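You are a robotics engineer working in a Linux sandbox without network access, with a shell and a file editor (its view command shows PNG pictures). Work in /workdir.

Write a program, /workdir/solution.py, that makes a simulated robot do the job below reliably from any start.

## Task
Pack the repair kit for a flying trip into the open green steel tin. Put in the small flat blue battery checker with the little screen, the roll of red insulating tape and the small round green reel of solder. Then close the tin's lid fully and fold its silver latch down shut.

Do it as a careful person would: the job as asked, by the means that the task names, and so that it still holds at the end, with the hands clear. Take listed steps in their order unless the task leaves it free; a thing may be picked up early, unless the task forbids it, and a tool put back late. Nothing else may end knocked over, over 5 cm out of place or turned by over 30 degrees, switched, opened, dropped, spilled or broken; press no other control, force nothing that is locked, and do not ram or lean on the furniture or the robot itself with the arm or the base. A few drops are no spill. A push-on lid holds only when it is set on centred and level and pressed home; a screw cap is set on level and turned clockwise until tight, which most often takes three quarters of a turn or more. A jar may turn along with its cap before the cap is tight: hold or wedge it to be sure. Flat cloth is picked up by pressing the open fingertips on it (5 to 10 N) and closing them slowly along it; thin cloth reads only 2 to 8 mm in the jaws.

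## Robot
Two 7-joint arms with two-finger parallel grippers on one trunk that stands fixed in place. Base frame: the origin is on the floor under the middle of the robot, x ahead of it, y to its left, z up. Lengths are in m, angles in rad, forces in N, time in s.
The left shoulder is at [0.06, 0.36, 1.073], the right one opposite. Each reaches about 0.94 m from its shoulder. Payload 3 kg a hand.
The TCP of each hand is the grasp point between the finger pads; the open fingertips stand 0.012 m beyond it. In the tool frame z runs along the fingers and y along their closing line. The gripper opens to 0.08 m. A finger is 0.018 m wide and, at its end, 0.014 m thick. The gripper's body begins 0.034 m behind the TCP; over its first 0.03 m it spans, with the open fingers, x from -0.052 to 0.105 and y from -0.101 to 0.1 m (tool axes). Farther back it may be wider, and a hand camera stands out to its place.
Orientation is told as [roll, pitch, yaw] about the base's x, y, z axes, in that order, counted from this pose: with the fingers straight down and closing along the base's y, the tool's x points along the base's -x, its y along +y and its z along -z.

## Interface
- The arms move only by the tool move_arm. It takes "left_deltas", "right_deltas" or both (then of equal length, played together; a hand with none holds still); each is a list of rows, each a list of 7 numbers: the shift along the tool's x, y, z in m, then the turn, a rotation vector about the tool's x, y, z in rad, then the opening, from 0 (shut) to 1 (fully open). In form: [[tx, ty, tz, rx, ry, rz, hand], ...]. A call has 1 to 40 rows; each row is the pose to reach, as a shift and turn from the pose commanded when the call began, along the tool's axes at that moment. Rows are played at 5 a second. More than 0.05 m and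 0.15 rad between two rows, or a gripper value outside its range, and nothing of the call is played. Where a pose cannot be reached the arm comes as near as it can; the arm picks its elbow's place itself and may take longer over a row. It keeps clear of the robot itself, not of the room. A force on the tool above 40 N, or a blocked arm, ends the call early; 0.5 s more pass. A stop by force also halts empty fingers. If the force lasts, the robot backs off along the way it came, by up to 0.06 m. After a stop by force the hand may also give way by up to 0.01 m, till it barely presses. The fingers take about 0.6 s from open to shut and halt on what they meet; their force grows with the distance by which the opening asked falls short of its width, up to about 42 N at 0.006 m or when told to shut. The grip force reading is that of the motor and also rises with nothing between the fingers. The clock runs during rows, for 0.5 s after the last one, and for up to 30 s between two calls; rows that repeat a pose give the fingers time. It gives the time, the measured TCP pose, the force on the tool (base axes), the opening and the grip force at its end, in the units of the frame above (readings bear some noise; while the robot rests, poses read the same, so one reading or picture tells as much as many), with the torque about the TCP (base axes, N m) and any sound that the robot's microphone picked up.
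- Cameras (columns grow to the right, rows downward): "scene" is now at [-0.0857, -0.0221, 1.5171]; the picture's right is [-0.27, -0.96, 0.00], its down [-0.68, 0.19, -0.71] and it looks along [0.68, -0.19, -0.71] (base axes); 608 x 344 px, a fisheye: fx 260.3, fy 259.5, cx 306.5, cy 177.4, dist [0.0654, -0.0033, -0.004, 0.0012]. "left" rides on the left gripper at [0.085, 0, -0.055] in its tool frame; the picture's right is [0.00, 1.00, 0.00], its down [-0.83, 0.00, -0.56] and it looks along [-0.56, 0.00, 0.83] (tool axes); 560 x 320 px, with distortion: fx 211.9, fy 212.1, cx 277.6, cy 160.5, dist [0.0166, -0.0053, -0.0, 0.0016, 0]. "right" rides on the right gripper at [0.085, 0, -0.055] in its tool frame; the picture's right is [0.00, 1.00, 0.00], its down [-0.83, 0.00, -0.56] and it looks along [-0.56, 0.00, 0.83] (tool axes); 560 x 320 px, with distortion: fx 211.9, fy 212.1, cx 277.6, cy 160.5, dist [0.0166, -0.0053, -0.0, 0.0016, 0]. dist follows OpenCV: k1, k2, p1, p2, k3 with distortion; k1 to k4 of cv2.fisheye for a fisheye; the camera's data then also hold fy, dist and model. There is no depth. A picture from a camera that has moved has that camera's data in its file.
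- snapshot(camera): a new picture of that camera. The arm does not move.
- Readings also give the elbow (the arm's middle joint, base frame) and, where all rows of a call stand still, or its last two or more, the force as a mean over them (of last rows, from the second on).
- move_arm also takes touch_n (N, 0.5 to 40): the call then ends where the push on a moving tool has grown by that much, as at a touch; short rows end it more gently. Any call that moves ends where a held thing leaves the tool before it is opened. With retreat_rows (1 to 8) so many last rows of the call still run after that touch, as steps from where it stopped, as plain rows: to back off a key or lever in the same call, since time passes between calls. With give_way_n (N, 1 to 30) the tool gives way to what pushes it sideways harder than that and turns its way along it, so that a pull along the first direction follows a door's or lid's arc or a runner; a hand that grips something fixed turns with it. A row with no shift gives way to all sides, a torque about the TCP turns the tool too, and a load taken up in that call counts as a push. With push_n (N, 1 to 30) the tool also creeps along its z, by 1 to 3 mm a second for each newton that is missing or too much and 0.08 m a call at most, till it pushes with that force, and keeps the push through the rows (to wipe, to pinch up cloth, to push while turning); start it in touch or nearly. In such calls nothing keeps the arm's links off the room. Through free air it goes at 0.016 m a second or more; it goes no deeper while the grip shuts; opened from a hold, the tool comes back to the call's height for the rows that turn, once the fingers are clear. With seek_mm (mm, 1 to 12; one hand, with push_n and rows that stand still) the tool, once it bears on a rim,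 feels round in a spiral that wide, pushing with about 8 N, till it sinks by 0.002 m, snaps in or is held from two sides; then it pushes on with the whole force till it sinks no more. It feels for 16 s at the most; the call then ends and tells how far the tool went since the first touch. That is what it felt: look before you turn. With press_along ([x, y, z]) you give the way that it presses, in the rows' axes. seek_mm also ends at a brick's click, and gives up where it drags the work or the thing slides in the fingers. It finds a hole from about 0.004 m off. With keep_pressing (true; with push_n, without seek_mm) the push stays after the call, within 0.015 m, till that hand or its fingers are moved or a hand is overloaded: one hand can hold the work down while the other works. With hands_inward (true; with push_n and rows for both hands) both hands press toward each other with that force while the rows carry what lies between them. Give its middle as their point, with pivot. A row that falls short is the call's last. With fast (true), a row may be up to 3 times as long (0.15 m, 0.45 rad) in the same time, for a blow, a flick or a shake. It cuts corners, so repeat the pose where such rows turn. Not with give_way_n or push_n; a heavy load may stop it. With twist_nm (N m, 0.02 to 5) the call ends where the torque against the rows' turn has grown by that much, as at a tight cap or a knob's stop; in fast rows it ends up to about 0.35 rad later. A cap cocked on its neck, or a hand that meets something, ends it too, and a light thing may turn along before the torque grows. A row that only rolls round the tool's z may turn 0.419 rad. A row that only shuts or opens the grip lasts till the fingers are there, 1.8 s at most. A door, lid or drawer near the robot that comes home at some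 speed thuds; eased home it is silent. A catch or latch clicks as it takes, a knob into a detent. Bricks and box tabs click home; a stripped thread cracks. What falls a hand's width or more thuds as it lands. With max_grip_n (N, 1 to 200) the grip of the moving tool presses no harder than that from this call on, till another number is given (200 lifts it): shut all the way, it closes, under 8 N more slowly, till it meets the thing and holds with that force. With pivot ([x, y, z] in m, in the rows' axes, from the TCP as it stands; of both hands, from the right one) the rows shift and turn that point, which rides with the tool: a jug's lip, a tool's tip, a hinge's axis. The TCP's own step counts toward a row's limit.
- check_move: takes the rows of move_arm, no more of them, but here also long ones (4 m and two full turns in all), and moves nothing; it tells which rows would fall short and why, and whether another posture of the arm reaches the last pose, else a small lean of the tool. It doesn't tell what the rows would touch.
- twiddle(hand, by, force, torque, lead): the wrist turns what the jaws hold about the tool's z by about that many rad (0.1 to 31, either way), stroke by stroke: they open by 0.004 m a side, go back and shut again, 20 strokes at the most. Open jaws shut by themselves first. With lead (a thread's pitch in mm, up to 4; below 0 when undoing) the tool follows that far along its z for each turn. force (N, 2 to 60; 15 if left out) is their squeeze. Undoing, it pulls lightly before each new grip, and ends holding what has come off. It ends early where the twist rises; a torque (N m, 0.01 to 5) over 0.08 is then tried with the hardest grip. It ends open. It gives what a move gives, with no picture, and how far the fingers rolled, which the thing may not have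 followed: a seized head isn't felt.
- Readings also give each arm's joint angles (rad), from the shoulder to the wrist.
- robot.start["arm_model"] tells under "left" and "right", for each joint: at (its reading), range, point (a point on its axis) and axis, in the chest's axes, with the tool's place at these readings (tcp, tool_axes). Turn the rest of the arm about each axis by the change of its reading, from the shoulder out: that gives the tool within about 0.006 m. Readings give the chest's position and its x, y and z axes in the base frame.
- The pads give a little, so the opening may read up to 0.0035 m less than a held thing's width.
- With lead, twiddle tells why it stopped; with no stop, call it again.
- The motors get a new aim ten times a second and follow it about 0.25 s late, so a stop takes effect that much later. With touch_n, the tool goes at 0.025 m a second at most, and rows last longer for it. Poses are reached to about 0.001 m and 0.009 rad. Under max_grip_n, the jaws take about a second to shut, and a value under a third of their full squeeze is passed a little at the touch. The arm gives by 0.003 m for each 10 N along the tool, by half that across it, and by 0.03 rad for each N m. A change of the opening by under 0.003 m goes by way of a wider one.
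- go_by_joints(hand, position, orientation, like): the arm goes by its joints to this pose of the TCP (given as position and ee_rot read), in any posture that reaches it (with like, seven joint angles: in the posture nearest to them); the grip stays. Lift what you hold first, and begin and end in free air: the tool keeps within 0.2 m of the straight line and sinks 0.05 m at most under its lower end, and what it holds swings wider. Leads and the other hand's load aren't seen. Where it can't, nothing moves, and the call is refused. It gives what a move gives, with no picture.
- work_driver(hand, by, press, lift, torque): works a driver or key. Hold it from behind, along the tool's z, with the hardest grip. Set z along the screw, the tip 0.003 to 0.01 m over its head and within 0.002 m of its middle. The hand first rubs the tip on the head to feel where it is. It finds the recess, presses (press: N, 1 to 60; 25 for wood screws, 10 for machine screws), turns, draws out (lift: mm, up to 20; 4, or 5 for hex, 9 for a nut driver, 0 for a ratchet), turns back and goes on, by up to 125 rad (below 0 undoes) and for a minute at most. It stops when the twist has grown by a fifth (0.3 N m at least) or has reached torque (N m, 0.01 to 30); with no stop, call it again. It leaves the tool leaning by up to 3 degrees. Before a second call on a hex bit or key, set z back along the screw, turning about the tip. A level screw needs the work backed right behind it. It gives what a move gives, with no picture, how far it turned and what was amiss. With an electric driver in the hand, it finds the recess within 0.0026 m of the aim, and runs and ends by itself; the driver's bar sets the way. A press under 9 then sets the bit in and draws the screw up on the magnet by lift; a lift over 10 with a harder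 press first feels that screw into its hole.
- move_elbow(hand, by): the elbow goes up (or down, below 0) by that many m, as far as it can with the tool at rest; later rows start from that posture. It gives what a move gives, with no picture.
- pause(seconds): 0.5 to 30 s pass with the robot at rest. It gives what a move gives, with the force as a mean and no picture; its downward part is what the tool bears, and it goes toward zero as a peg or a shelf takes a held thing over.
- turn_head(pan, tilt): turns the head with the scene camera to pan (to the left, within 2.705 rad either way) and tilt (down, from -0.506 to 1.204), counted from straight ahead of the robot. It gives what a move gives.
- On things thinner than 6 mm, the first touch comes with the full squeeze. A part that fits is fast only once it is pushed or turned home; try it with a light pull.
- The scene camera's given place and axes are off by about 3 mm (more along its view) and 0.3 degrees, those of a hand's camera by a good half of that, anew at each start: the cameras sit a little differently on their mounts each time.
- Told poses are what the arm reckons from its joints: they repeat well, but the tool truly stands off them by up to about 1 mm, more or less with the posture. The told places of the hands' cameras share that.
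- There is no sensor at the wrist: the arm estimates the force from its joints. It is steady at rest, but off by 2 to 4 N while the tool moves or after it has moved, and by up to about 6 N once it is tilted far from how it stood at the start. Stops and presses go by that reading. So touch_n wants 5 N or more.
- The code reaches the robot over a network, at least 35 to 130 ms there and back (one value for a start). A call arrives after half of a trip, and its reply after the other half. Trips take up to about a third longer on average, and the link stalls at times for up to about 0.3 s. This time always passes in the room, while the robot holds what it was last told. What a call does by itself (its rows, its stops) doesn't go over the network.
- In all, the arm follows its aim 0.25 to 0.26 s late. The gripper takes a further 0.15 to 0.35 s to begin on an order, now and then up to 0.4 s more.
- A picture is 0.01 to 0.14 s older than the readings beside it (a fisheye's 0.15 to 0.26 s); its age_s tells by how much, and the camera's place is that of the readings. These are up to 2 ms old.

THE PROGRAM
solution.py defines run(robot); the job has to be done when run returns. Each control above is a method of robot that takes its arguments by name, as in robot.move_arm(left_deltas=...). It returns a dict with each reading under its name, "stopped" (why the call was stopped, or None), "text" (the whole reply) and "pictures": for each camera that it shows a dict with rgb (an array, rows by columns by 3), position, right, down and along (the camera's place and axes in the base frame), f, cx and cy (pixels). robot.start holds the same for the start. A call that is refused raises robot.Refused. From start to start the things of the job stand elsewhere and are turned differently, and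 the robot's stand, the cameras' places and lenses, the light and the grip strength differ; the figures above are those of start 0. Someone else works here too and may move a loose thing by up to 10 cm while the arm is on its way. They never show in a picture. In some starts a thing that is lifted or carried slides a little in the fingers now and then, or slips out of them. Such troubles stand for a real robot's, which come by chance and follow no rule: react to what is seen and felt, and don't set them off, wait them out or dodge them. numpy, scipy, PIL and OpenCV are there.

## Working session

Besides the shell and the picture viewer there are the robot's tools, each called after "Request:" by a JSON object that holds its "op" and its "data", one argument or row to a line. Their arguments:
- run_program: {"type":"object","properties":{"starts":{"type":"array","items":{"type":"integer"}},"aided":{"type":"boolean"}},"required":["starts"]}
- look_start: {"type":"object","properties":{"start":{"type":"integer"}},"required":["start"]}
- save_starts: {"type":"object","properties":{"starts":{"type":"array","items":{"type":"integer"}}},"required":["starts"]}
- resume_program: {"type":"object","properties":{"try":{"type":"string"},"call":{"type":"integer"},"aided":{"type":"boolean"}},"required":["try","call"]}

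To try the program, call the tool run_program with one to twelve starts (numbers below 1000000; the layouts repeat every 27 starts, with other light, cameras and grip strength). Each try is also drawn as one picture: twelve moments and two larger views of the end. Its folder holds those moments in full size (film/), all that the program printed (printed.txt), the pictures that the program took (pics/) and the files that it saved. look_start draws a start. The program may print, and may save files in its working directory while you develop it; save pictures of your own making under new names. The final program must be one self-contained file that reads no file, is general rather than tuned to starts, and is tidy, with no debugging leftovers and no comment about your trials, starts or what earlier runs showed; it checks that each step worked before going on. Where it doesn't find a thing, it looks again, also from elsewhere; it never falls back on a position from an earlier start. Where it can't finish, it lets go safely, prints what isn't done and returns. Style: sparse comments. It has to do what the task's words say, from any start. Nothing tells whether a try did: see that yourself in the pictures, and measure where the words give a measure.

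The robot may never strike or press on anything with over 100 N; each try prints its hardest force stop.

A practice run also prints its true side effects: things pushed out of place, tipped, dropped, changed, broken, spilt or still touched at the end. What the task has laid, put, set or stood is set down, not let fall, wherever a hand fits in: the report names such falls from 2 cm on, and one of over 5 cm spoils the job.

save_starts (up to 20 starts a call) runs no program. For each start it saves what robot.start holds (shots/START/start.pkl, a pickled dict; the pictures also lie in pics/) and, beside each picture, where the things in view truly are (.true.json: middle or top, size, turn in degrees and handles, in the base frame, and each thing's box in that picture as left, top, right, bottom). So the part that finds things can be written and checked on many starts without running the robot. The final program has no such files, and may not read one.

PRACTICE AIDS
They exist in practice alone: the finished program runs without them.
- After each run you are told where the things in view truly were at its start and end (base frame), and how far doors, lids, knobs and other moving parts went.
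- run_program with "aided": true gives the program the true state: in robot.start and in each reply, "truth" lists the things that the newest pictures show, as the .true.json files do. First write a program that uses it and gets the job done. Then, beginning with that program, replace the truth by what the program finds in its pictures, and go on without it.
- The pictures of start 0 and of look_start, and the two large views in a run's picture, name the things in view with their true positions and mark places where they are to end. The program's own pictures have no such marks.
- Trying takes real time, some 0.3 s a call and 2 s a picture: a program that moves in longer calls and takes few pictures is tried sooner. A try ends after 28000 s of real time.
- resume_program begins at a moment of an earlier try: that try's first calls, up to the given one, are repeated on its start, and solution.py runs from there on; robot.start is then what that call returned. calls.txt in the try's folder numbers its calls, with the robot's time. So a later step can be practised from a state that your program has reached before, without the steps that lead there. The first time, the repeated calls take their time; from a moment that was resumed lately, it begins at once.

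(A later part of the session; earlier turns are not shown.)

```bash
cd /workdir; ls runs | tail -15; wc -l src/*.py; grep -v "^      \|view#\|park" runs/024_start260/dev.log | head -120
```

```text
023_start232
023_start233
023_start25
024_start246
024_start250
024_start251
024_start254
024_start255
024_start260
024_start262
024_start263
024_start264
024_start265
024_start267
024_start269
  102 src/a_head.py
  203 src/b_arm.py
  500 src/c_plan.py
  464 src/d_see.py
   91 src/e_body.py
  504 src/f_job.py
 1864 total
  > survey [] sim=0 real=0
    fit_tin n=3 m=0.87 [0.628 0.114 0.902 1.534 1.71 ] 
    fit_tin n=3 m=0.87 [0.628 0.114 0.902 1.534 1.71 ] 
    fit_tin n=3 m=0.87 [0.628 0.114 0.902 1.534 1.71 ] 
    fit_tin n=6 m=0.90 [0.628 0.114 0.902 1.533 1.71 ] 
    fit_tin n=6 m=0.90 [0.629 0.114 0.9   1.533 1.71 ] 
    fit_checker n=6 m=0.95 [0.626 0.368 0.9   1.638] 
    fit_tape n=6 m=0.98 [ 0.765 -0.321  0.9    0.   ] 
    fit_reel n=6 m=0.95 [ 0.772 -0.111  0.9    0.   ] 
  > choose ['checker'] sim=6 real=33
    plan left c=6.9 fall=0.032 drop=0.007 grasp=[ 0. 30.  4.] goal=[-0.    -0.001  0.068] [  0. -18. 178.] hops=3 spot=None
  > take ['checker'] sim=6 real=47
    fit_checker n=1 m=0.85 [0.624 0.365 0.9   1.637] 
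    fit_checker n=1 m=0.85 [0.624 0.365 0.9   1.636] 
    fit_checker n=1 m=0.85 [0.625 0.365 0.9   1.634] 
    fit_checker n=1 m=0.85 [0.625 0.365 0.9   1.634] 
  > put_in ['checker'] sim=40 real=83
    fit_tin n=2 m=0.94 [0.631 0.112 0.9   1.525 1.71 ] 
  > peek ['checker', 'left'] sim=54 real=102
  > lies_in_tin ['checker'] sim=55 real=104
    in tin True pile=[-0.    -0.01   0.023] true=None [np.float64(0.27)]
  > recover [] sim=55 real=104
  > choose ['tape'] sim=55 real=104
    plan right c=5.8 fall=0.002 drop=0.002 grasp=[0. 0. 0.] goal=[-0.224 -0.035  0.018] [ 0.  0. 30.] hops=1 spot=[ 0.65588768 -0.11269781  0.9         1.52517994]
  > take ['tape'] sim=55 real=127
    fit_tape n=1 m=1.00 [ 0.764 -0.321  0.9    0.   ] 
    fit_tape n=1 m=1.00 [ 0.764 -0.321  0.9    0.   ] 
    fit_tape n=1 m=1.00 [ 0.68  -0.376  0.9    0.   ] 
    fit_tape n=1 m=0.33 [ 0.858 -0.378  0.9    0.   ] 
  > choose ['tape'] sim=89 real=157
    plan right c=5.8 fall=0.002 drop=0.002 grasp=[ 0.  0. 30.] goal=[-0.224 -0.035  0.018] [ 0.  0. 75.] hops=1 spot=[ 0.65588768 -0.11269781  0.9         1.52517994]
  > take ['tape'] sim=89 real=193
    fit_tape n=1 m=1.00 [ 0.679 -0.375  0.9    0.   ] 
    fit_tape n=1 m=1.00 [ 0.679 -0.375  0.9    0.   ] 
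    fit_tape n=1 m=1.00 [ 0.68  -0.376  0.9    0.   ] 
    fit_tape n=1 m=1.00 [ 0.68  -0.376  0.9    0.   ] 
  > set_down [] sim=119 real=225
  > choose ['tape'] sim=135 real=247
    plan left c=5.3 fall=0.029 drop=0.023 grasp=[  0.   0. 165.] goal=[ 0.    -0.001  0.068] [  0. -18. 177.] hops=2 spot=None
  > take ['tape'] sim=135 real=251
    fit_tape n=1 m=1.00 [ 0.656 -0.114  0.9    1.525] 
    fit_tape n=1 m=1.00 [ 0.656 -0.114  0.9    0.   ] 
    fit_tape n=1 m=1.00 [ 0.655 -0.113  0.9    1.525] 
    fit_tape n=1 m=1.00 [ 0.655 -0.113  0.9    0.   ] 
  > put_in ['tape'] sim=164 real=287
    fit_tin n=2 m=0.44 [0.575 0.115 0.9   1.582 1.71 ] 
    fit_tin n=2 m=0.43 [0.526 0.13  0.945 1.889 1.71 ] 
    fit_tin n=2 m=0.50 [0.536 0.122 0.937 5.638 1.71 ] 
    fit_tin n=2 m=0.56 [0.509 0.134 0.991 2.109 1.71 ] 
    fit_tin n=2 m=0.50 [0.526 0.116 0.95  1.571 0.   ] 
    fit_tin n=2 m=0.50 [0.526 0.116 0.95  4.712 0.   ] 
    fit_tin n=2 m=0.64 [0.525 0.131 0.998 2.099 0.   ] 
Trouble: the tin is not to be seen where it was.
  > recover [] sim=164 real=292
  > set_down [] sim=169 real=301
  > search ['tape'] sim=180 real=319
    fit_tin n=3 m=0.60 [0.631 0.117 0.9   1.55  1.71 ] 
    fit_tin n=3 m=0.60 [0.644 0.125 0.884 1.661 1.71 ] 
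    fit_tin n=3 m=0.60 [0.645 0.125 0.883 1.667 1.71 ] 
    fit_tin n=3 m=0.60 [0.662 0.139 0.862 1.831 1.71 ] 
    fit_tin n=3 m=0.59 [0.633 0.119 0.896 1.543 0.   ] 
    fit_tin n=3 m=0.59 [0.633 0.119 0.896 4.684 0.   ] 
    fit_tin n=3 m=0.59 [0.633 0.119 0.896 1.543 0.   ] 
Trouble: the tin is not to be seen where it was.
  > recover [] sim=188 real=333
  > search ['tape'] sim=188 real=333
    fit_tin n=3 m=0.60 [0.631 0.117 0.9   1.549 1.71 ] 
    fit_tin n=3 m=0.60 [0.644 0.125 0.884 1.662 1.71 ] 
    fit_tin n=3 m=0.60 [0.645 0.125 0.884 1.665 1.71 ] 
    fit_tin n=3 m=0.60 [0.66  0.137 0.864 1.811 1.71 ] 
    fit_tin n=3 m=0.59 [0.633 0.119 0.896 1.542 0.   ] 
    fit_tin n=3 m=0.59 [0.633 0.119 0.896 4.683 0.   ] 
    fit_tin n=3 m=0.59 [0.633 0.119 0.896 1.542 0.   ] 
Trouble: the tin is not to be seen where it was.
  > recover [] sim=188 real=338
  > search ['tape'] sim=188 real=338
    fit_tin n=3 m=0.60 [0.631 0.117 0.9   1.548 1.71 ] 
    fit_tin n=3 m=0.60 [0.644 0.125 0.884 1.658 1.71 ] 
    fit_tin n=3 m=0.60 [0.644 0.125 0.884 1.66  1.71 ] 
    fit_tin n=3 m=0.60 [0.659 0.137 0.865 1.804 1.71 ] 
    fit_tin n=3 m=0.59 [0.632 0.119 0.897 1.541 0.   ] 
    fit_tin n=3 m=0.59 [0.632 0.119 0.897 4.682 0.   ] 
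    fit_tin n=3 m=0.59 [0.632 0.119 0.897 1.541 0.   ] 
Trouble: the tin is not to be seen where it was.
  > recover [] sim=188 real=344
  > search ['tape'] sim=188 real=344
    fit_tin n=3 m=0.60 [0.631 0.117 0.9   1.549 1.71 ] 
    fit_tin n=3 m=0.60 [0.644 0.125 0.884 1.662 1.71 ] 
    fit_tin n=3 m=0.60 [0.645 0.125 0.884 1.666 1.71 ] 
    fit_tin n=3 m=0.60 [0.662 0.139 0.862 1.827 1.71 ] 
    fit_tin n=3 m=0.59 [0.633 0.12  0.897 1.542 0.   ] 
    fit_tin n=3 m=0.59 [0.633 0.12  0.897 4.683 0.   ] 
    fit_tin n=3 m=0.59 [0.633 0.12  0.897 1.542 0.   ] 
Trouble: the tin is not to be seen where it was.
  > recover [] sim=188 real=349
  > search ['tape'] sim=188 real=349
    fit_tin n=3 m=0.60 [0.631 0.117 0.9   1.549 1.71 ] 
    fit_tin n=3 m=0.60 [0.644 0.125 0.885 1.657 1.71 ] 
    fit_tin n=3 m=0.60 [0.644 0.125 0.884 1.661 1.71 ] 
    fit_tin n=3 m=0.60 [0.66  0.137 0.864 1.814 1.71 ] 
    fit_tin n=3 m=0.59 [0.632 0.119 0.897 1.539 0.   ] 
    fit_tin n=3 m=0.59 [0.632 0.119 0.897 4.681 0.   ] 
    fit_tin n=3 m=0.59 [0.632 0.119 0.897 1.539 0.   ] 
Trouble: the tin is not to be seen where it was.
  > recover [] sim=188 real=355
  > search ['tape'] sim=188 real=355
    fit_tin n=3 m=0.60 [0.631 0.117 0.9   1.549 1.71 ] 
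    fit_tin n=3 m=0.60 [0.644 0.125 0.884 1.66  1.71 ] 
    fit_tin n=3 m=0.60 [0.644 0.125 0.884 1.663 1.71 ] 
    fit_tin n=3 m=0.60 [0.66  0.137 0.864 1.812 1.71 ] 
    fit_tin n=3 m=0.59 [0.632 0.119 0.897 1.54  0.   ] 
    fit_tin n=3 m=0.59 [0.632 0.119 0.897 4.682 0.   ] 
    fit_tin n=3 m=0.59 [0.632 0.119 0.897 1.54  0.   ] 
Trouble: the tin is not to be seen where it was.
  > recover [] sim=188 real=361
  > search ['tape'] sim=188 real=361
    fit_tin n=3 m=0.60 [0.631 0.117 0.9   1.549 1.71 ] 
    fit_tin n=3 m=0.60 [0.644 0.125 0.884 1.661 1.71 ] 
    fit_tin n=3 m=0.60 [0.644 0.125 0.884 1.663 1.71 ] 
    fit_tin n=3 m=0.60 [0.66  0.137 0.864 1.81  1.71 ] 
```

```bash
cd /workdir; cat src/f_job.py
```

```text
# ---------------------------------------------------------------- the job

TIN_MATCH, THING_MATCH = 0.7, 0.5
ATTEMPTS = 10


def other(side):
    return HANDS[side == "left"]


def rest_posture(arm):
    q, _ = arm.postures(np.array([[0.33, -0.44 * arm.inward, 1.4, 0, 0, 0]]), 0.02)
    return q[(arm.swivel(q) + np.abs(q[:, 2])).argmin()]


def carried(pose, old, new):
    """A pose that was planned for something at the place old (x, y, z, yaw), now that it is at the place new."""
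    turned = wrap(new[3] - old[3])
    return np.r_[new[:3] + turn(2, turned) @ (pose[:3] - old[:3]), pose[3:5], pose[5] + turned]


def apart(old, new):
    return np.linalg.norm(new[:2] - old[:2]) + 0.05 * abs(wrap(new[3] - old[3]))


class Job:
    def __init__(self, robot):
        self.body = Body(robot)
        self.rests = {side: rest_posture(arm) for side, arm in self.body.arms.items()}
        self.tin = self.bench = None
        self.first_views, self.first_places = [], {}
        self.things, self.upright = {}, {}
        self.lifted, self.packed, self.relayed, self.dragged, self.blocked = [], [], [], [], []
        self.shunned = {side: [] for side in HANDS}
        self.pile = np.array([0, -0.014, TIN_FLOOR])
        self.held = self.way_out = None
        self.latched = False

    # Getting about

    def space(self, side, without=None):
        arms, things = self.body.arms, {name: place for name, place in self.things.items() if name != without}
        resting = arms[other(side)].spheres(self.rests[other(side)], 0.08)
        return Space(arms[side], self.tin, things, resting, self.shunned[side])

    def travel(self, side, goal, load=None):
        space, width = self.space(side), self.body.width(side)
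        for _ in range(3):
            way = space.route(self.body.joints(side), goal, width, load, self.bench)
            if way:
                return self.body.travel(side, way[1])
            keys = [self.body.aims[side], shifted(self.body.aims[side], 0.06 * EZ)]
            if not space.passable(self.body.joints(side), keys, width, 0.0, load):
                break
            self.body.go(side, keys[1:], touch_n=10)
        raise Trouble(f"the {side} arm has no free way")

    def park(self, side):
        if np.abs(self.body.joints(side) - self.rests[side]).max() > 0.2:
            self.travel(side, self.rests[side])

    def reach(self, side, posture, opening=0.08):
        self.park(other(side))
        self.body.grip(side, opening)
        self.travel(side, posture)

    def back_out(self):
        if self.way_out:
            (side, poses), self.way_out = self.way_out, None
            self.body.go(side, poses)

    # Looking

    def views(self, *cameras):
        held = np.zeros((0, 3))
        if self.held:
            pose = self.body.pose(self.held[1].side)
            held = pose[:3] + self.held[1].load @ axes_of(pose).T
        return [self.body.view(camera, held=held) for camera in cameras]

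    def view_of(self, point, avoid):
        """A hand camera's view of a point, from elsewhere than the places to avoid."""
        options = [(*plan_view(self.space(side), point, self.body.joints(side), avoid), side) for side in HANDS]
        options = [(costs[0], side, postures[0]) for postures, costs, side in options if len(costs)]
        if not options:
            return []
        _, side, posture = min(options)
        self.reach(side, posture)
        return self.views(side)

    def survey(self):
        """Find the tin and the things, and map the bench."""
        body = self.body
        views = [body.view(camera, picture) for camera, picture in body.robot.start["pictures"].items()]
        place, match = find_tin(views, BENCH_HEIGHT)
        for side in HANDS:
            body.travel(side, [self.rests[side]])
        ahead = np.array([0.7, 0, BENCH_HEIGHT])
        views += self.views(*HANDS)
        for aside in (0, 0.9, -0.9):
            body.face(place[:3] if match > TIN_MATCH else ahead, aside)
            views += self.views("scene")
            place, match = fit_tin(views, place, level=True) if match > TIN_MATCH else find_tin(views, BENCH_HEIGHT)
            if match > TIN_MATCH:
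                break
        else:
            raise Trouble("the tin was not found")
        if abs(place[2] - BENCH_HEIGHT) < 0.008:
            place, _ = fit_tin(views, np.r_[place[:2], BENCH_HEIGHT, place[3:]])
        self.tin = Tin(*place)
        for name in SIZES:
            self.notice(name, views)
        self.first_views = views
        self.map_bench()

    def map_bench(self):
        """Map the bench from the first views, leaving out each thing where it was first found."""
        if self.bench is None or self.things.keys() - self.first_places.keys():
            self.first_places = {**self.things, **self.first_places}
            self.bench = Bench(self.first_views, self.tin, self.first_places)
            self.body.bench_top = self.bench.room > 0.012

    def check_tin(self, views):
        """Bring the tin's place up to date; returns how far it was from the one last known."""
        before = self.tin.place()
        place, match = fit_tin(views, before)
        if match < TIN_MATCH:
            found = [find_tin(views, before[2], lid) for lid in (LID_OPEN, 0.0)]
            place, match = max(found, key=lambda pair: pair[1])
        if match < TIN_MATCH:
            raise Trouble("the tin is not to be seen where it was")
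        self.tin = Tin(*place)
        return apart(before, place)

    def notice(self, name, views, expected=False):
        """Whether the views show the thing on the bench; where it is expected, a fair match confirms it."""
        last, z = self.things.get(name), self.tin.origin[2]
        region = self.tin.beside(plane(z))
        fits = []
        if last is not None:
            place, match = fit_thing(views, name, np.r_[last[:2], z, last[3]], self.tin)
            fits.append((place, match * (2.5 if expected and apart(last, place) < 0.008 else 1)))
        if expected:
            region &= np.linalg.norm(MAP - last[:2], axis=-1) < 0.16
        fits.append(find_thing(views, name, z, self.tin, region))
        place, match = max(fits, key=lambda pair: pair[1])
        if match > THING_MATCH:
            self.things[name] = place
            self.upright.pop(name, None)
        return match > THING_MATCH

    def notice_upright(self, name, views):
        """Whether the views show the thing standing on edge where the bench was bare."""
        region = (self.bench.clutter > CELL) & (self.bench.inside > 0) & IN_REACH
        for view in views:
            found = find_upright(view, name, self.tin, region)
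            if found and self.tin.beside(found[0][:3]):
                self.things[name], self.upright[name] = found
                return True
        return False

    def lies_in_tin(self, name, views):
        """Whether the views show a thing that has been lifted in the tin; if so, it counts as packed."""
        top = self.pile[2] + LOOKS[name][0][0][:, 2].max()
        for view in views:
            share, middle = seen_in_tin(view, name, self.tin, top)
            if name in self.lifted and 0.1 < share < 1.5:
                self.things.pop(name, None)
                self.packed.append(name)
                if (np.abs(self.tin.local(middle)[:2] - self.pile[:2]) < (0.04, 0.07)).all():
                    self.pile = np.r_[self.pile[:2], top]
                return True
        return False

    def search(self, name):
        """Look for a thing on the bench and in the tin, from one place after another."""
        for side in HANDS:
            self.park(side)
        views = self.views(*CAMERAS)
        self.check_tin(views)
        if self.notice(name, views):
            return
        points = list(self.tin.world([(0, 0, 0.03), (0, 0.17, 0), (0, -0.15, 0), (0.24, 0, 0), (-0.24, 0, 0)]))
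        points += [self.tin.origin + 0.4 * EY, self.tin.origin - 0.4 * EY]
        if self.notice_upright(name, views) or name in self.things:
            last, _ = self.things.pop(name)[:3], self.upright.pop(name, None)
            points.insert(0 if self.tin.beside(last) else 1, last)
        for point, eyes in 2 * [(point, []) for point in points]:
            views = self.view_of(point, eyes)
            eyes += [view.eye for view in views]
            if self.notice(name, views) or self.lies_in_tin(name, views) or self.notice_upright(name, views):
                return
        raise Stuck(f"the {name} was not found")

    # Packing

    def choose(self, name):
        self.map_bench()
        place, spaces = self.things[name], [self.space(side, name) for side in HANDS]
        target = tin_target(self.tin, name, self.tin.world(self.pile))
        entries = [plan_entries(space, name, target) for space in spaces]
        lowest = np.concatenate([ways.poses[:, 2] for ways in entries] + [[np.inf]]).min()
        if lowest - target.rest > HIGHEST_FALL + (0.04 if name == "checker" else GRASP_HEIGHT[name]):
            raise Stuck(f"neither hand gets the {name} deep enough into the tin")
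        plan = cheapest(plan_carry(space, self.bench, name, place, ways) for space, ways in zip(spaces, entries))
        if plan and (plan.fall < 0.036 or name in self.relayed):
            return plan
        return plan_relay(spaces, self.bench, name, place, entries, plan.cost - 1 if plan else np.inf) or plan

    def holds(self, side, name):
        askew = 0.004 if name == "checker" else 0.0
        return self.body.openings[side] == 0 and -0.005 < self.body.width(side) - SIZES[name][0] < 0.003 + askew

    def take(self, name, plan):
        """Pick a thing up; False where it lies elsewhere than the plan has it."""
        body, side, opening, planned = self.body, plan.side, opening_for(name), self.things[name]
        self.reach(side, plan.start, opening)
        hover = backed(plan.grasp, APPROACH)
        for height in (0.05, 0.0):
            views = self.views(side)
            if not (self.notice(name, views, expected=True) or self.notice_upright(name, views)):
                raise Trouble(f"the {name} is not to be seen where it was")
            grasp = carried(plan.grasp, planned, self.things[name])
            keys = [body.aims[side], backed(grasp, height + 0.03), backed(grasp, height)]
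            moved = apart(planned, self.things[name]) > 0.015 or name in self.upright
            if moved or not self.space(side, name).passable(body.joints(side), keys + [grasp], opening, 0.0):
                self.back_out()
                return False
            self.way_out = side, [keys[1], hover]
            if body.move(side, keys[1:], step=0.005, touch_n=8):
                if height or body.pose(side)[2] > grasp[2] + 0.007:
                    self.blocked.append(self.things[name])
                    raise Trouble(f"the fingers met something on the way to the {name}")
                body.go(side, [shifted(body.pose(side), 0.004 * EZ)])
        plan.grasp = body.aims[side]
        body.grip(side, 0.0)
        if not self.holds(side, name):
            body.grip(side, opening)
            self.blocked.append(self.things[name])
            raise Trouble(f"the {name} was not gripped properly")
        self.held = name, plan, self.things.pop(name)
        self.lifted.append(name)
        self.back_out()
        return True

    def let_go(self):
        name, plan, _ = self.held
        self.body.grip(plan.side, opening_for(name))
        self.held = None
        self.back_out()

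    def set_down(self, pose, above, place):
        """Lower the held thing till it stands on the bench, and let it go."""
        name, plan, _ = self.held
        self.way_out = plan.side, [above]
        if not self.body.move(plan.side, [above, pose + 0.2 * (above - pose)], step=0.005, touch_n=8):
            self.body.move(plan.side, [shifted(pose, -0.008 * EZ)], step=0.002, touch_n=7)
        self.things[name] = place
        self.let_go()

    def put_in(self, name, plan):
        body, side, opening, planned = self.body, plan.side, opening_for(name), self.tin.place()
        for aside in (0, 0.008, -0.005):
            self.check_tin(self.views(side, "scene"))
            above, goal = (carried(pose, planned, self.tin.place()) for pose in (plan.above, plan.goal))
            down = (goal - above) / (above[2] - goal[2])
            way_in = shifted([above, goal - 0.035 * down], aside * self.tin.axes[:, 1])
            # Going on as deep as the hand fits keeps the fall short even where the pile has slid.
            ends = [goal + down * share * (goal[2] - self.tin.origin[2] - DEEPEST) for share in (1, 0.5, 0)]
            ends = [end for end in ends if self.space(side).passable(
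                body.joints(side), [*way_in, goal - 0.02 * down, end], opening, -0.001, plan.load)]
            if not ends:
                continue
            body.go(side, way_in[:1], touch_n=8)
            self.way_out = side, [way_in[0]]
            if not body.move(side, [way_in[1], goal - 0.02 * down], step=0.005, touch_n=8):
                self.way_out = side, [goal - 0.02 * down, above]
                body.move(side, ends[:1], step=0.002, touch_n=7)
            if not self.holds(side, name):
                raise Trouble(f"the {name} slipped out over the tin")
            if plan.fall + body.pose(side)[2] - goal[2] < np.clip(plan.fall + 0.012, 0.03, HIGHEST_FALL + 0.002):
                self.pile[:2] = self.tin.local(goal[:3] + axes_of(goal) @ plan.load.mean(0))[:2]
                self.let_go()
                return self.peek(name, side)
            self.back_out()
        raise Trouble(f"the {name} did not go deep enough into the tin")

    def peek(self, name, side):
        body, here = self.body, self.body.aims[side]
        for shift in ((0, 0.035, 0.04), (0, 0.02, 0.03), (0, 0, 0.04)):
            pose = shifted(here, self.tin.axes @ shift)
            if self.space(side).passable(body.joints(side), [here, pose], body.width(side), 0.008):
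                body.go(side, [pose])
                break
        if not self.lies_in_tin(name, self.views(side)):
            raise Trouble(f"the {name} does not show in the tin")

    def carry(self, name, plan):
        if not self.take(name, plan):
            return
        self.body.travel(plan.side, plan.way)
        if plan.spot is None:
            self.put_in(name, plan)
        else:
            self.set_down(plan.goal, plan.above, plan.spot)
            self.relayed.append(name)

    def aim_stroke(self, name, plan, notice):
        """Hover before a stroke and look; its poses, or None where the thing is elsewhere."""
        planned = self.things[name]
        self.reach(plan.side, plan.start, plan.width)
        if not notice(name, self.views(plan.side)):
            raise Trouble(f"the {name} is not to be seen where it was")
        place = self.things[name].copy()
        place[3] = planned[3] + wrap(2 * (place[3] - planned[3])) / 2
        if apart(planned, place) > 0.02:
            return None
        keys = [carried(pose, planned, place) for pose in plan.keys]
        self.way_out = plan.side, keys[:1]
        self.body.go(plan.side, [backed(keys[1], 0.05), backed(keys[1], 0.012)], step=0.005, touch_n=8)
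        return keys

    def drag(self, name, plan):
        body, side, keys = self.body, plan.side, self.aim_stroke(name, plan, self.notice)
        if keys:
            _, first, last, leave = keys
            self.dragged.append(name)
            if not body.move(side, [backed(first, -0.008)], step=0.0015, touch_n=6):
                raise Trouble(f"the fingertips missed the {name}")
            body.move(side, [shifted(body.aims[side], last[:3] - first[:3])], step=0.005, push_n=7)
            self.way_out = side, [backed(body.aims[side], 0.03), leave]
            self.things[name] = self.things[name] + np.r_[last[:2] - first[:2], 0, 0]
            self.back_out()

    def topple(self, name):
        place, height = self.things[name], self.upright[name]
        plan = cheapest(plan_topple(self.space(side, name), self.bench, place, height) for side in HANDS)
        if not plan:
            raise Stuck(f"the {name} stands on edge where it cannot be laid flat")
        keys = self.aim_stroke(name, plan, self.notice_upright)
        if keys:
            self.body.move(plan.side, keys[1:3], step=0.005, touch_n=8)
            self.way_out = plan.side, keys[3:]
            self.back_out()
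            self.search(name)

    def cramped(self, name, plan):
        """Whether the fingers have no room beside the thing, by the map or by what they felt."""
        felt = any(apart(place, self.things[name]) < 0.012 for place in self.blocked)
        return felt or self.bench.crowding(plan.grasp, opening_for(name)) > 4

    def pack(self, name):
        """One move towards having the thing in the tin; returns whether it is there."""
        if name not in self.things and name not in self.packed:
            self.search(name)
        if name in self.upright:
            self.topple(name)
        elif name not in self.packed:
            plan, stroke = self.choose(name), None
            if (not plan or self.cramped(name, plan)) and self.dragged.count(name) < 3:
                place = self.things[name]
                stroke = cheapest(plan_drag(self.space(side, name), self.bench, name, place) for side in HANDS)
            if stroke:
                self.drag(name, stroke)
            elif plan:
                self.carry(name, plan)
            else:
                raise Stuck(f"no way was found to take the {name} into the tin")
        return name in self.packed

    # Closing

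    def shut_lid(self):
        if self.tin.lid == 0:
            return True
        plan = cheapest(plan_lid(self.space(side)) for side in HANDS)
        if not plan:
            raise Stuck("the lid is out of reach")
        body, side = self.body, plan.side
        self.reach(side, plan.start, 0.07)
        if self.check_tin(self.views(side, "scene")) > 0.015 or self.tin.lid == 0:
            return False
        swing = lid_poses(self.tin, *plan.grip, np.r_[np.linspace(0, 0.9, 22), np.linspace(0.93, 1.02, 17)])[0]
        self.way_out = side, [backed(swing[0], 0.06)]
        body.go(side, [backed(swing[0], 0.05), swing[0]], step=0.005, touch_n=8)
        body.grip(side, 0.0, max_grip_n=10)
        try:
            if abs(body.width(side) - LATCH_WIDTH) > 0.004:
                raise Trouble("the latch was missed")
            stopped = body.move(side, swing[1:])
            self.way_out = side, [shifted(body.aims[side], 0.04 * EZ)]
        finally:
            body.grip(side, 0.056, max_grip_n=200)
        self.tin = self.tin.hinged(0.0, LATCH_OPEN)
        self.back_out()
        self.check_lid(self.views(side, "scene"))
        if self.tin.lid > 0:
            raise Trouble(f"the lid is still open ({stopped})")
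        return True

    def check_lid(self, views):
        standing = lid_standing(views, self.tin)
        if standing is not None:
            self.tin = self.tin.hinged(LID_OPEN if standing > 0.5 else 0.0, LATCH_OPEN)

    def fold_latch(self):
        plan = cheapest(plan_fold(self.space(side)) for side in HANDS)
        if not plan:
            raise Stuck("the latch is out of reach")
        body, side, clicks = self.body, plan.side, self.body.clicks
        self.reach(side, plan.start, 0.0)
        if self.check_tin(self.views(side, "scene")) > 0.015:
            return False
        keys = fold_poses(self.tin, *plan.grip)[0]
        self.way_out = side, keys[:1]
        body.go(side, keys[:2])
        body.go(side, keys[2:4], step=0.004, touch_n=12)
        self.way_out = side, keys[2::-1]
        for push in np.arange(0.0025, 0.018, 0.0025):
            if body.clicks > clicks or body.move(side, [shifted(keys[3], push * self.tin.axes[:, 1])], touch_n=12):
                break
        self.latched = body.clicks > clicks
        self.back_out()
        if not self.latched:
            raise Trouble("the latch did not click")
        return True

    # The whole

    def recover(self):
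        """Back out, and set down whatever is still held."""
        if self.held and not self.holds(self.held[1].side, self.held[0]):
            name, plan, place = self.held
            self.things[name] = np.r_[self.body.pose(plan.side)[:2], place[2:]]
            self.let_go()
        self.back_out()
        if self.held:
            _, plan, place = self.held
            self.travel(plan.side, plan.start, plan.load)
            self.set_down(plan.grasp, backed(plan.grasp, APPROACH), place)

    def persist(self, step, *arguments):
        """Repeat a step till it has worked; after trouble, make safe and look anew."""
        troubled, self.shunned = False, {side: [] for side in HANDS}
        for _ in range(ATTEMPTS):
            try:
                if troubled:
                    self.recover()
                    self.look_anew(*arguments)
                troubled = False
                if step(*arguments):
                    return True
            except Stuck as reason:
                print(f"Stuck: {reason}.")
                return False
            except Trouble as trouble:
                print(f"Trouble: {trouble}.")
                troubled = True
                for side in HANDS:
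                    self.shunned[side].append(self.body.joints(side))
        return False

    def look_anew(self, name=None):
        if name:
            return self.search(name)
        for side in HANDS:
            self.park(side)
        views = self.views(*CAMERAS)
        self.check_lid(views)
        self.check_tin(views)

    def work(self):
        self.survey()
        for name in 2 * list(SIZES):
            if name not in self.packed:
                self.persist(self.pack, name)
                self.recover()
        if len(self.packed) == len(SIZES) and self.persist(self.shut_lid):
            self.persist(self.fold_latch)

    def finish(self):
        self.recover()
        for side in HANDS if self.tin else ():
            self.park(side)

    def undone(self):
        left = [f"the {name} is not in the tin" for name in SIZES if name not in self.packed]
        if self.tin is None or self.tin.lid > 0:
            left.append("the lid is not shut")
        if not self.latched:
            left.append("the latch is not folded shut")
        return left


def run(robot):
    job = Job(robot)
    for stage in (job.work, job.finish):
        try:
            stage()
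        except Trouble as trouble:
            print(f"Gave up: {trouble}.")
    print("Not done: " + "; ".join(job.undone()) + "." if job.undone() else "The kit is packed and the tin is latched.")
```

```bash
cd /workdir; cat src/e_body.py
```

```text
# ---------------------------------------------------------------- moving

class Body:
    """The robot's controls in terms of the base frame, with its latest readings."""

    def __init__(self, robot):
        self.robot, self.state, self.clicks = robot, robot.start, 0
        self.arms = {side: Arm(side, robot.start) for side in HANDS}
        self.aims = {side: self.pose(side) for side in HANDS}
        self.openings = {side: self.width(side) for side in HANDS}
        self.tints, self.bench_top = dict.fromkeys(CAMERAS, BENCH_TINT), AT_ARMS_LENGTH

    def pose(self, side):
        return np.r_[self.state[side + "_position"], self.state[side + "_ee_rot"]]

    def joints(self, side):
        return np.array(self.state[side + "_joint angles"])

    def width(self, side):
        return self.state[side + "_width"]

    def call(self, control, **arguments):
        try:
            reply = getattr(self.robot, control)(**arguments)
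        except self.robot.Refused as refusal:
            raise Trouble(f"{control} was refused ({refusal})") from None
        if "left_position" in reply:
            self.state = reply
        self.clicks += any(line.startswith("heard") and "click" in line for line in reply["text"].splitlines())
        return reply

    def _arrive(self, side, aim, reply):
        pose = self.pose(side)
        miss = max(np.linalg.norm(pose[:3] - aim[:3]), np.linalg.norm(rotvec(axes_of(pose).T @ axes_of(aim))) / 6)
        self.aims[side] = aim if miss < 0.002 and not reply["stopped"] else pose
        return reply["stopped"] or ("the arm fell short" if miss > 0.008 else None)

    def move(self, side, poses, opening=None, step=0.025, **options):
        """Go through poses in straight runs; returns why that ended early, or None."""
        if opening is not None:
            self.openings[side] = opening
        way = [(self.aims[side][:3], axes_of(self.aims[side]))]
        for pose in [*poses, poses[-1]]:
            p, R = way[-1]
            shift, swing = pose[:3] - p, rotvec(R.T @ axes_of(pose))
            n = int(max(np.linalg.norm(shift), np.linalg.norm(swing) / 4) / step) + 1
            way += [(p + s * shift, R @ Rotation.from_rotvec(s * swing).as_matrix()) for s in np.arange(1, n + 1) / n]
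        for first in range(1, len(way), 40):
            p, R, part = self.aims[side][:3], axes_of(self.aims[side]), way[first:first + 40]
            rows = np.array([[*(R.T @ (q - p)), *rotvec(R.T @ Q), min(self.openings[side] / 0.08, 1)] for q, Q in part])
            reply = self.call("move_arm", **{side + "_deltas": rows.tolist()}, **options)
            stopped = self._arrive(side, pose_of(*part[-1]), reply)
            if stopped:
                return stopped
        return None

    def go(self, side, poses, **options):
        stopped = self.move(side, poses, **options)
        if stopped:
            raise Trouble(f"the {side} hand was stopped ({stopped})")

    def grip(self, side, opening, **options):
        if abs(opening - self.openings[side]) > 0.002 or options:
            self.move(side, [self.aims[side]] * (2 if opening else 4), opening, **options)

    def travel(self, side, postures):
        arm, before = self.arms[side], self.joints(side)
        for posture in postures:
            for q in np.linspace(before, posture, hops_between(before, posture) + 1)[1:]:
                pose = pose_of(*arm.pose(q))
                reply = self.call("go_by_joints", hand=side, position=pose[:3].tolist(), orientation=pose[3:].tolist(),
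                                  like=q.tolist())
                stopped = self._arrive(side, pose, reply)
                if stopped:
                    raise Trouble(f"the {side} arm was stopped ({stopped})")
            before = posture

    def face(self, point, aside=0.0):
        toward = point - self.robot.start["pictures"]["scene"]["position"]
        tilt = np.arctan2(-toward[2], np.hypot(*toward[:2]))
        self.call("turn_head", pan=float(np.arctan2(toward[1], toward[0]) + aside), tilt=float(min(tilt, 1.2)))

    def view(self, camera, picture=None, held=np.zeros((0, 3))):
        picture = picture or self.call("snapshot", camera=camera)["pictures"][camera]
        parts = [self.arms[side].spheres(self.joints(side), self.width(side)) for side in HANDS]
        centres, radii = (np.concatenate(values) for values in zip(*parts, (held, np.full(len(held), 0.022))))
        view = View(picture, (centres, radii), self.tints[camera], self.bench_top)
        self.tints[camera] = view.tint
        return view
```

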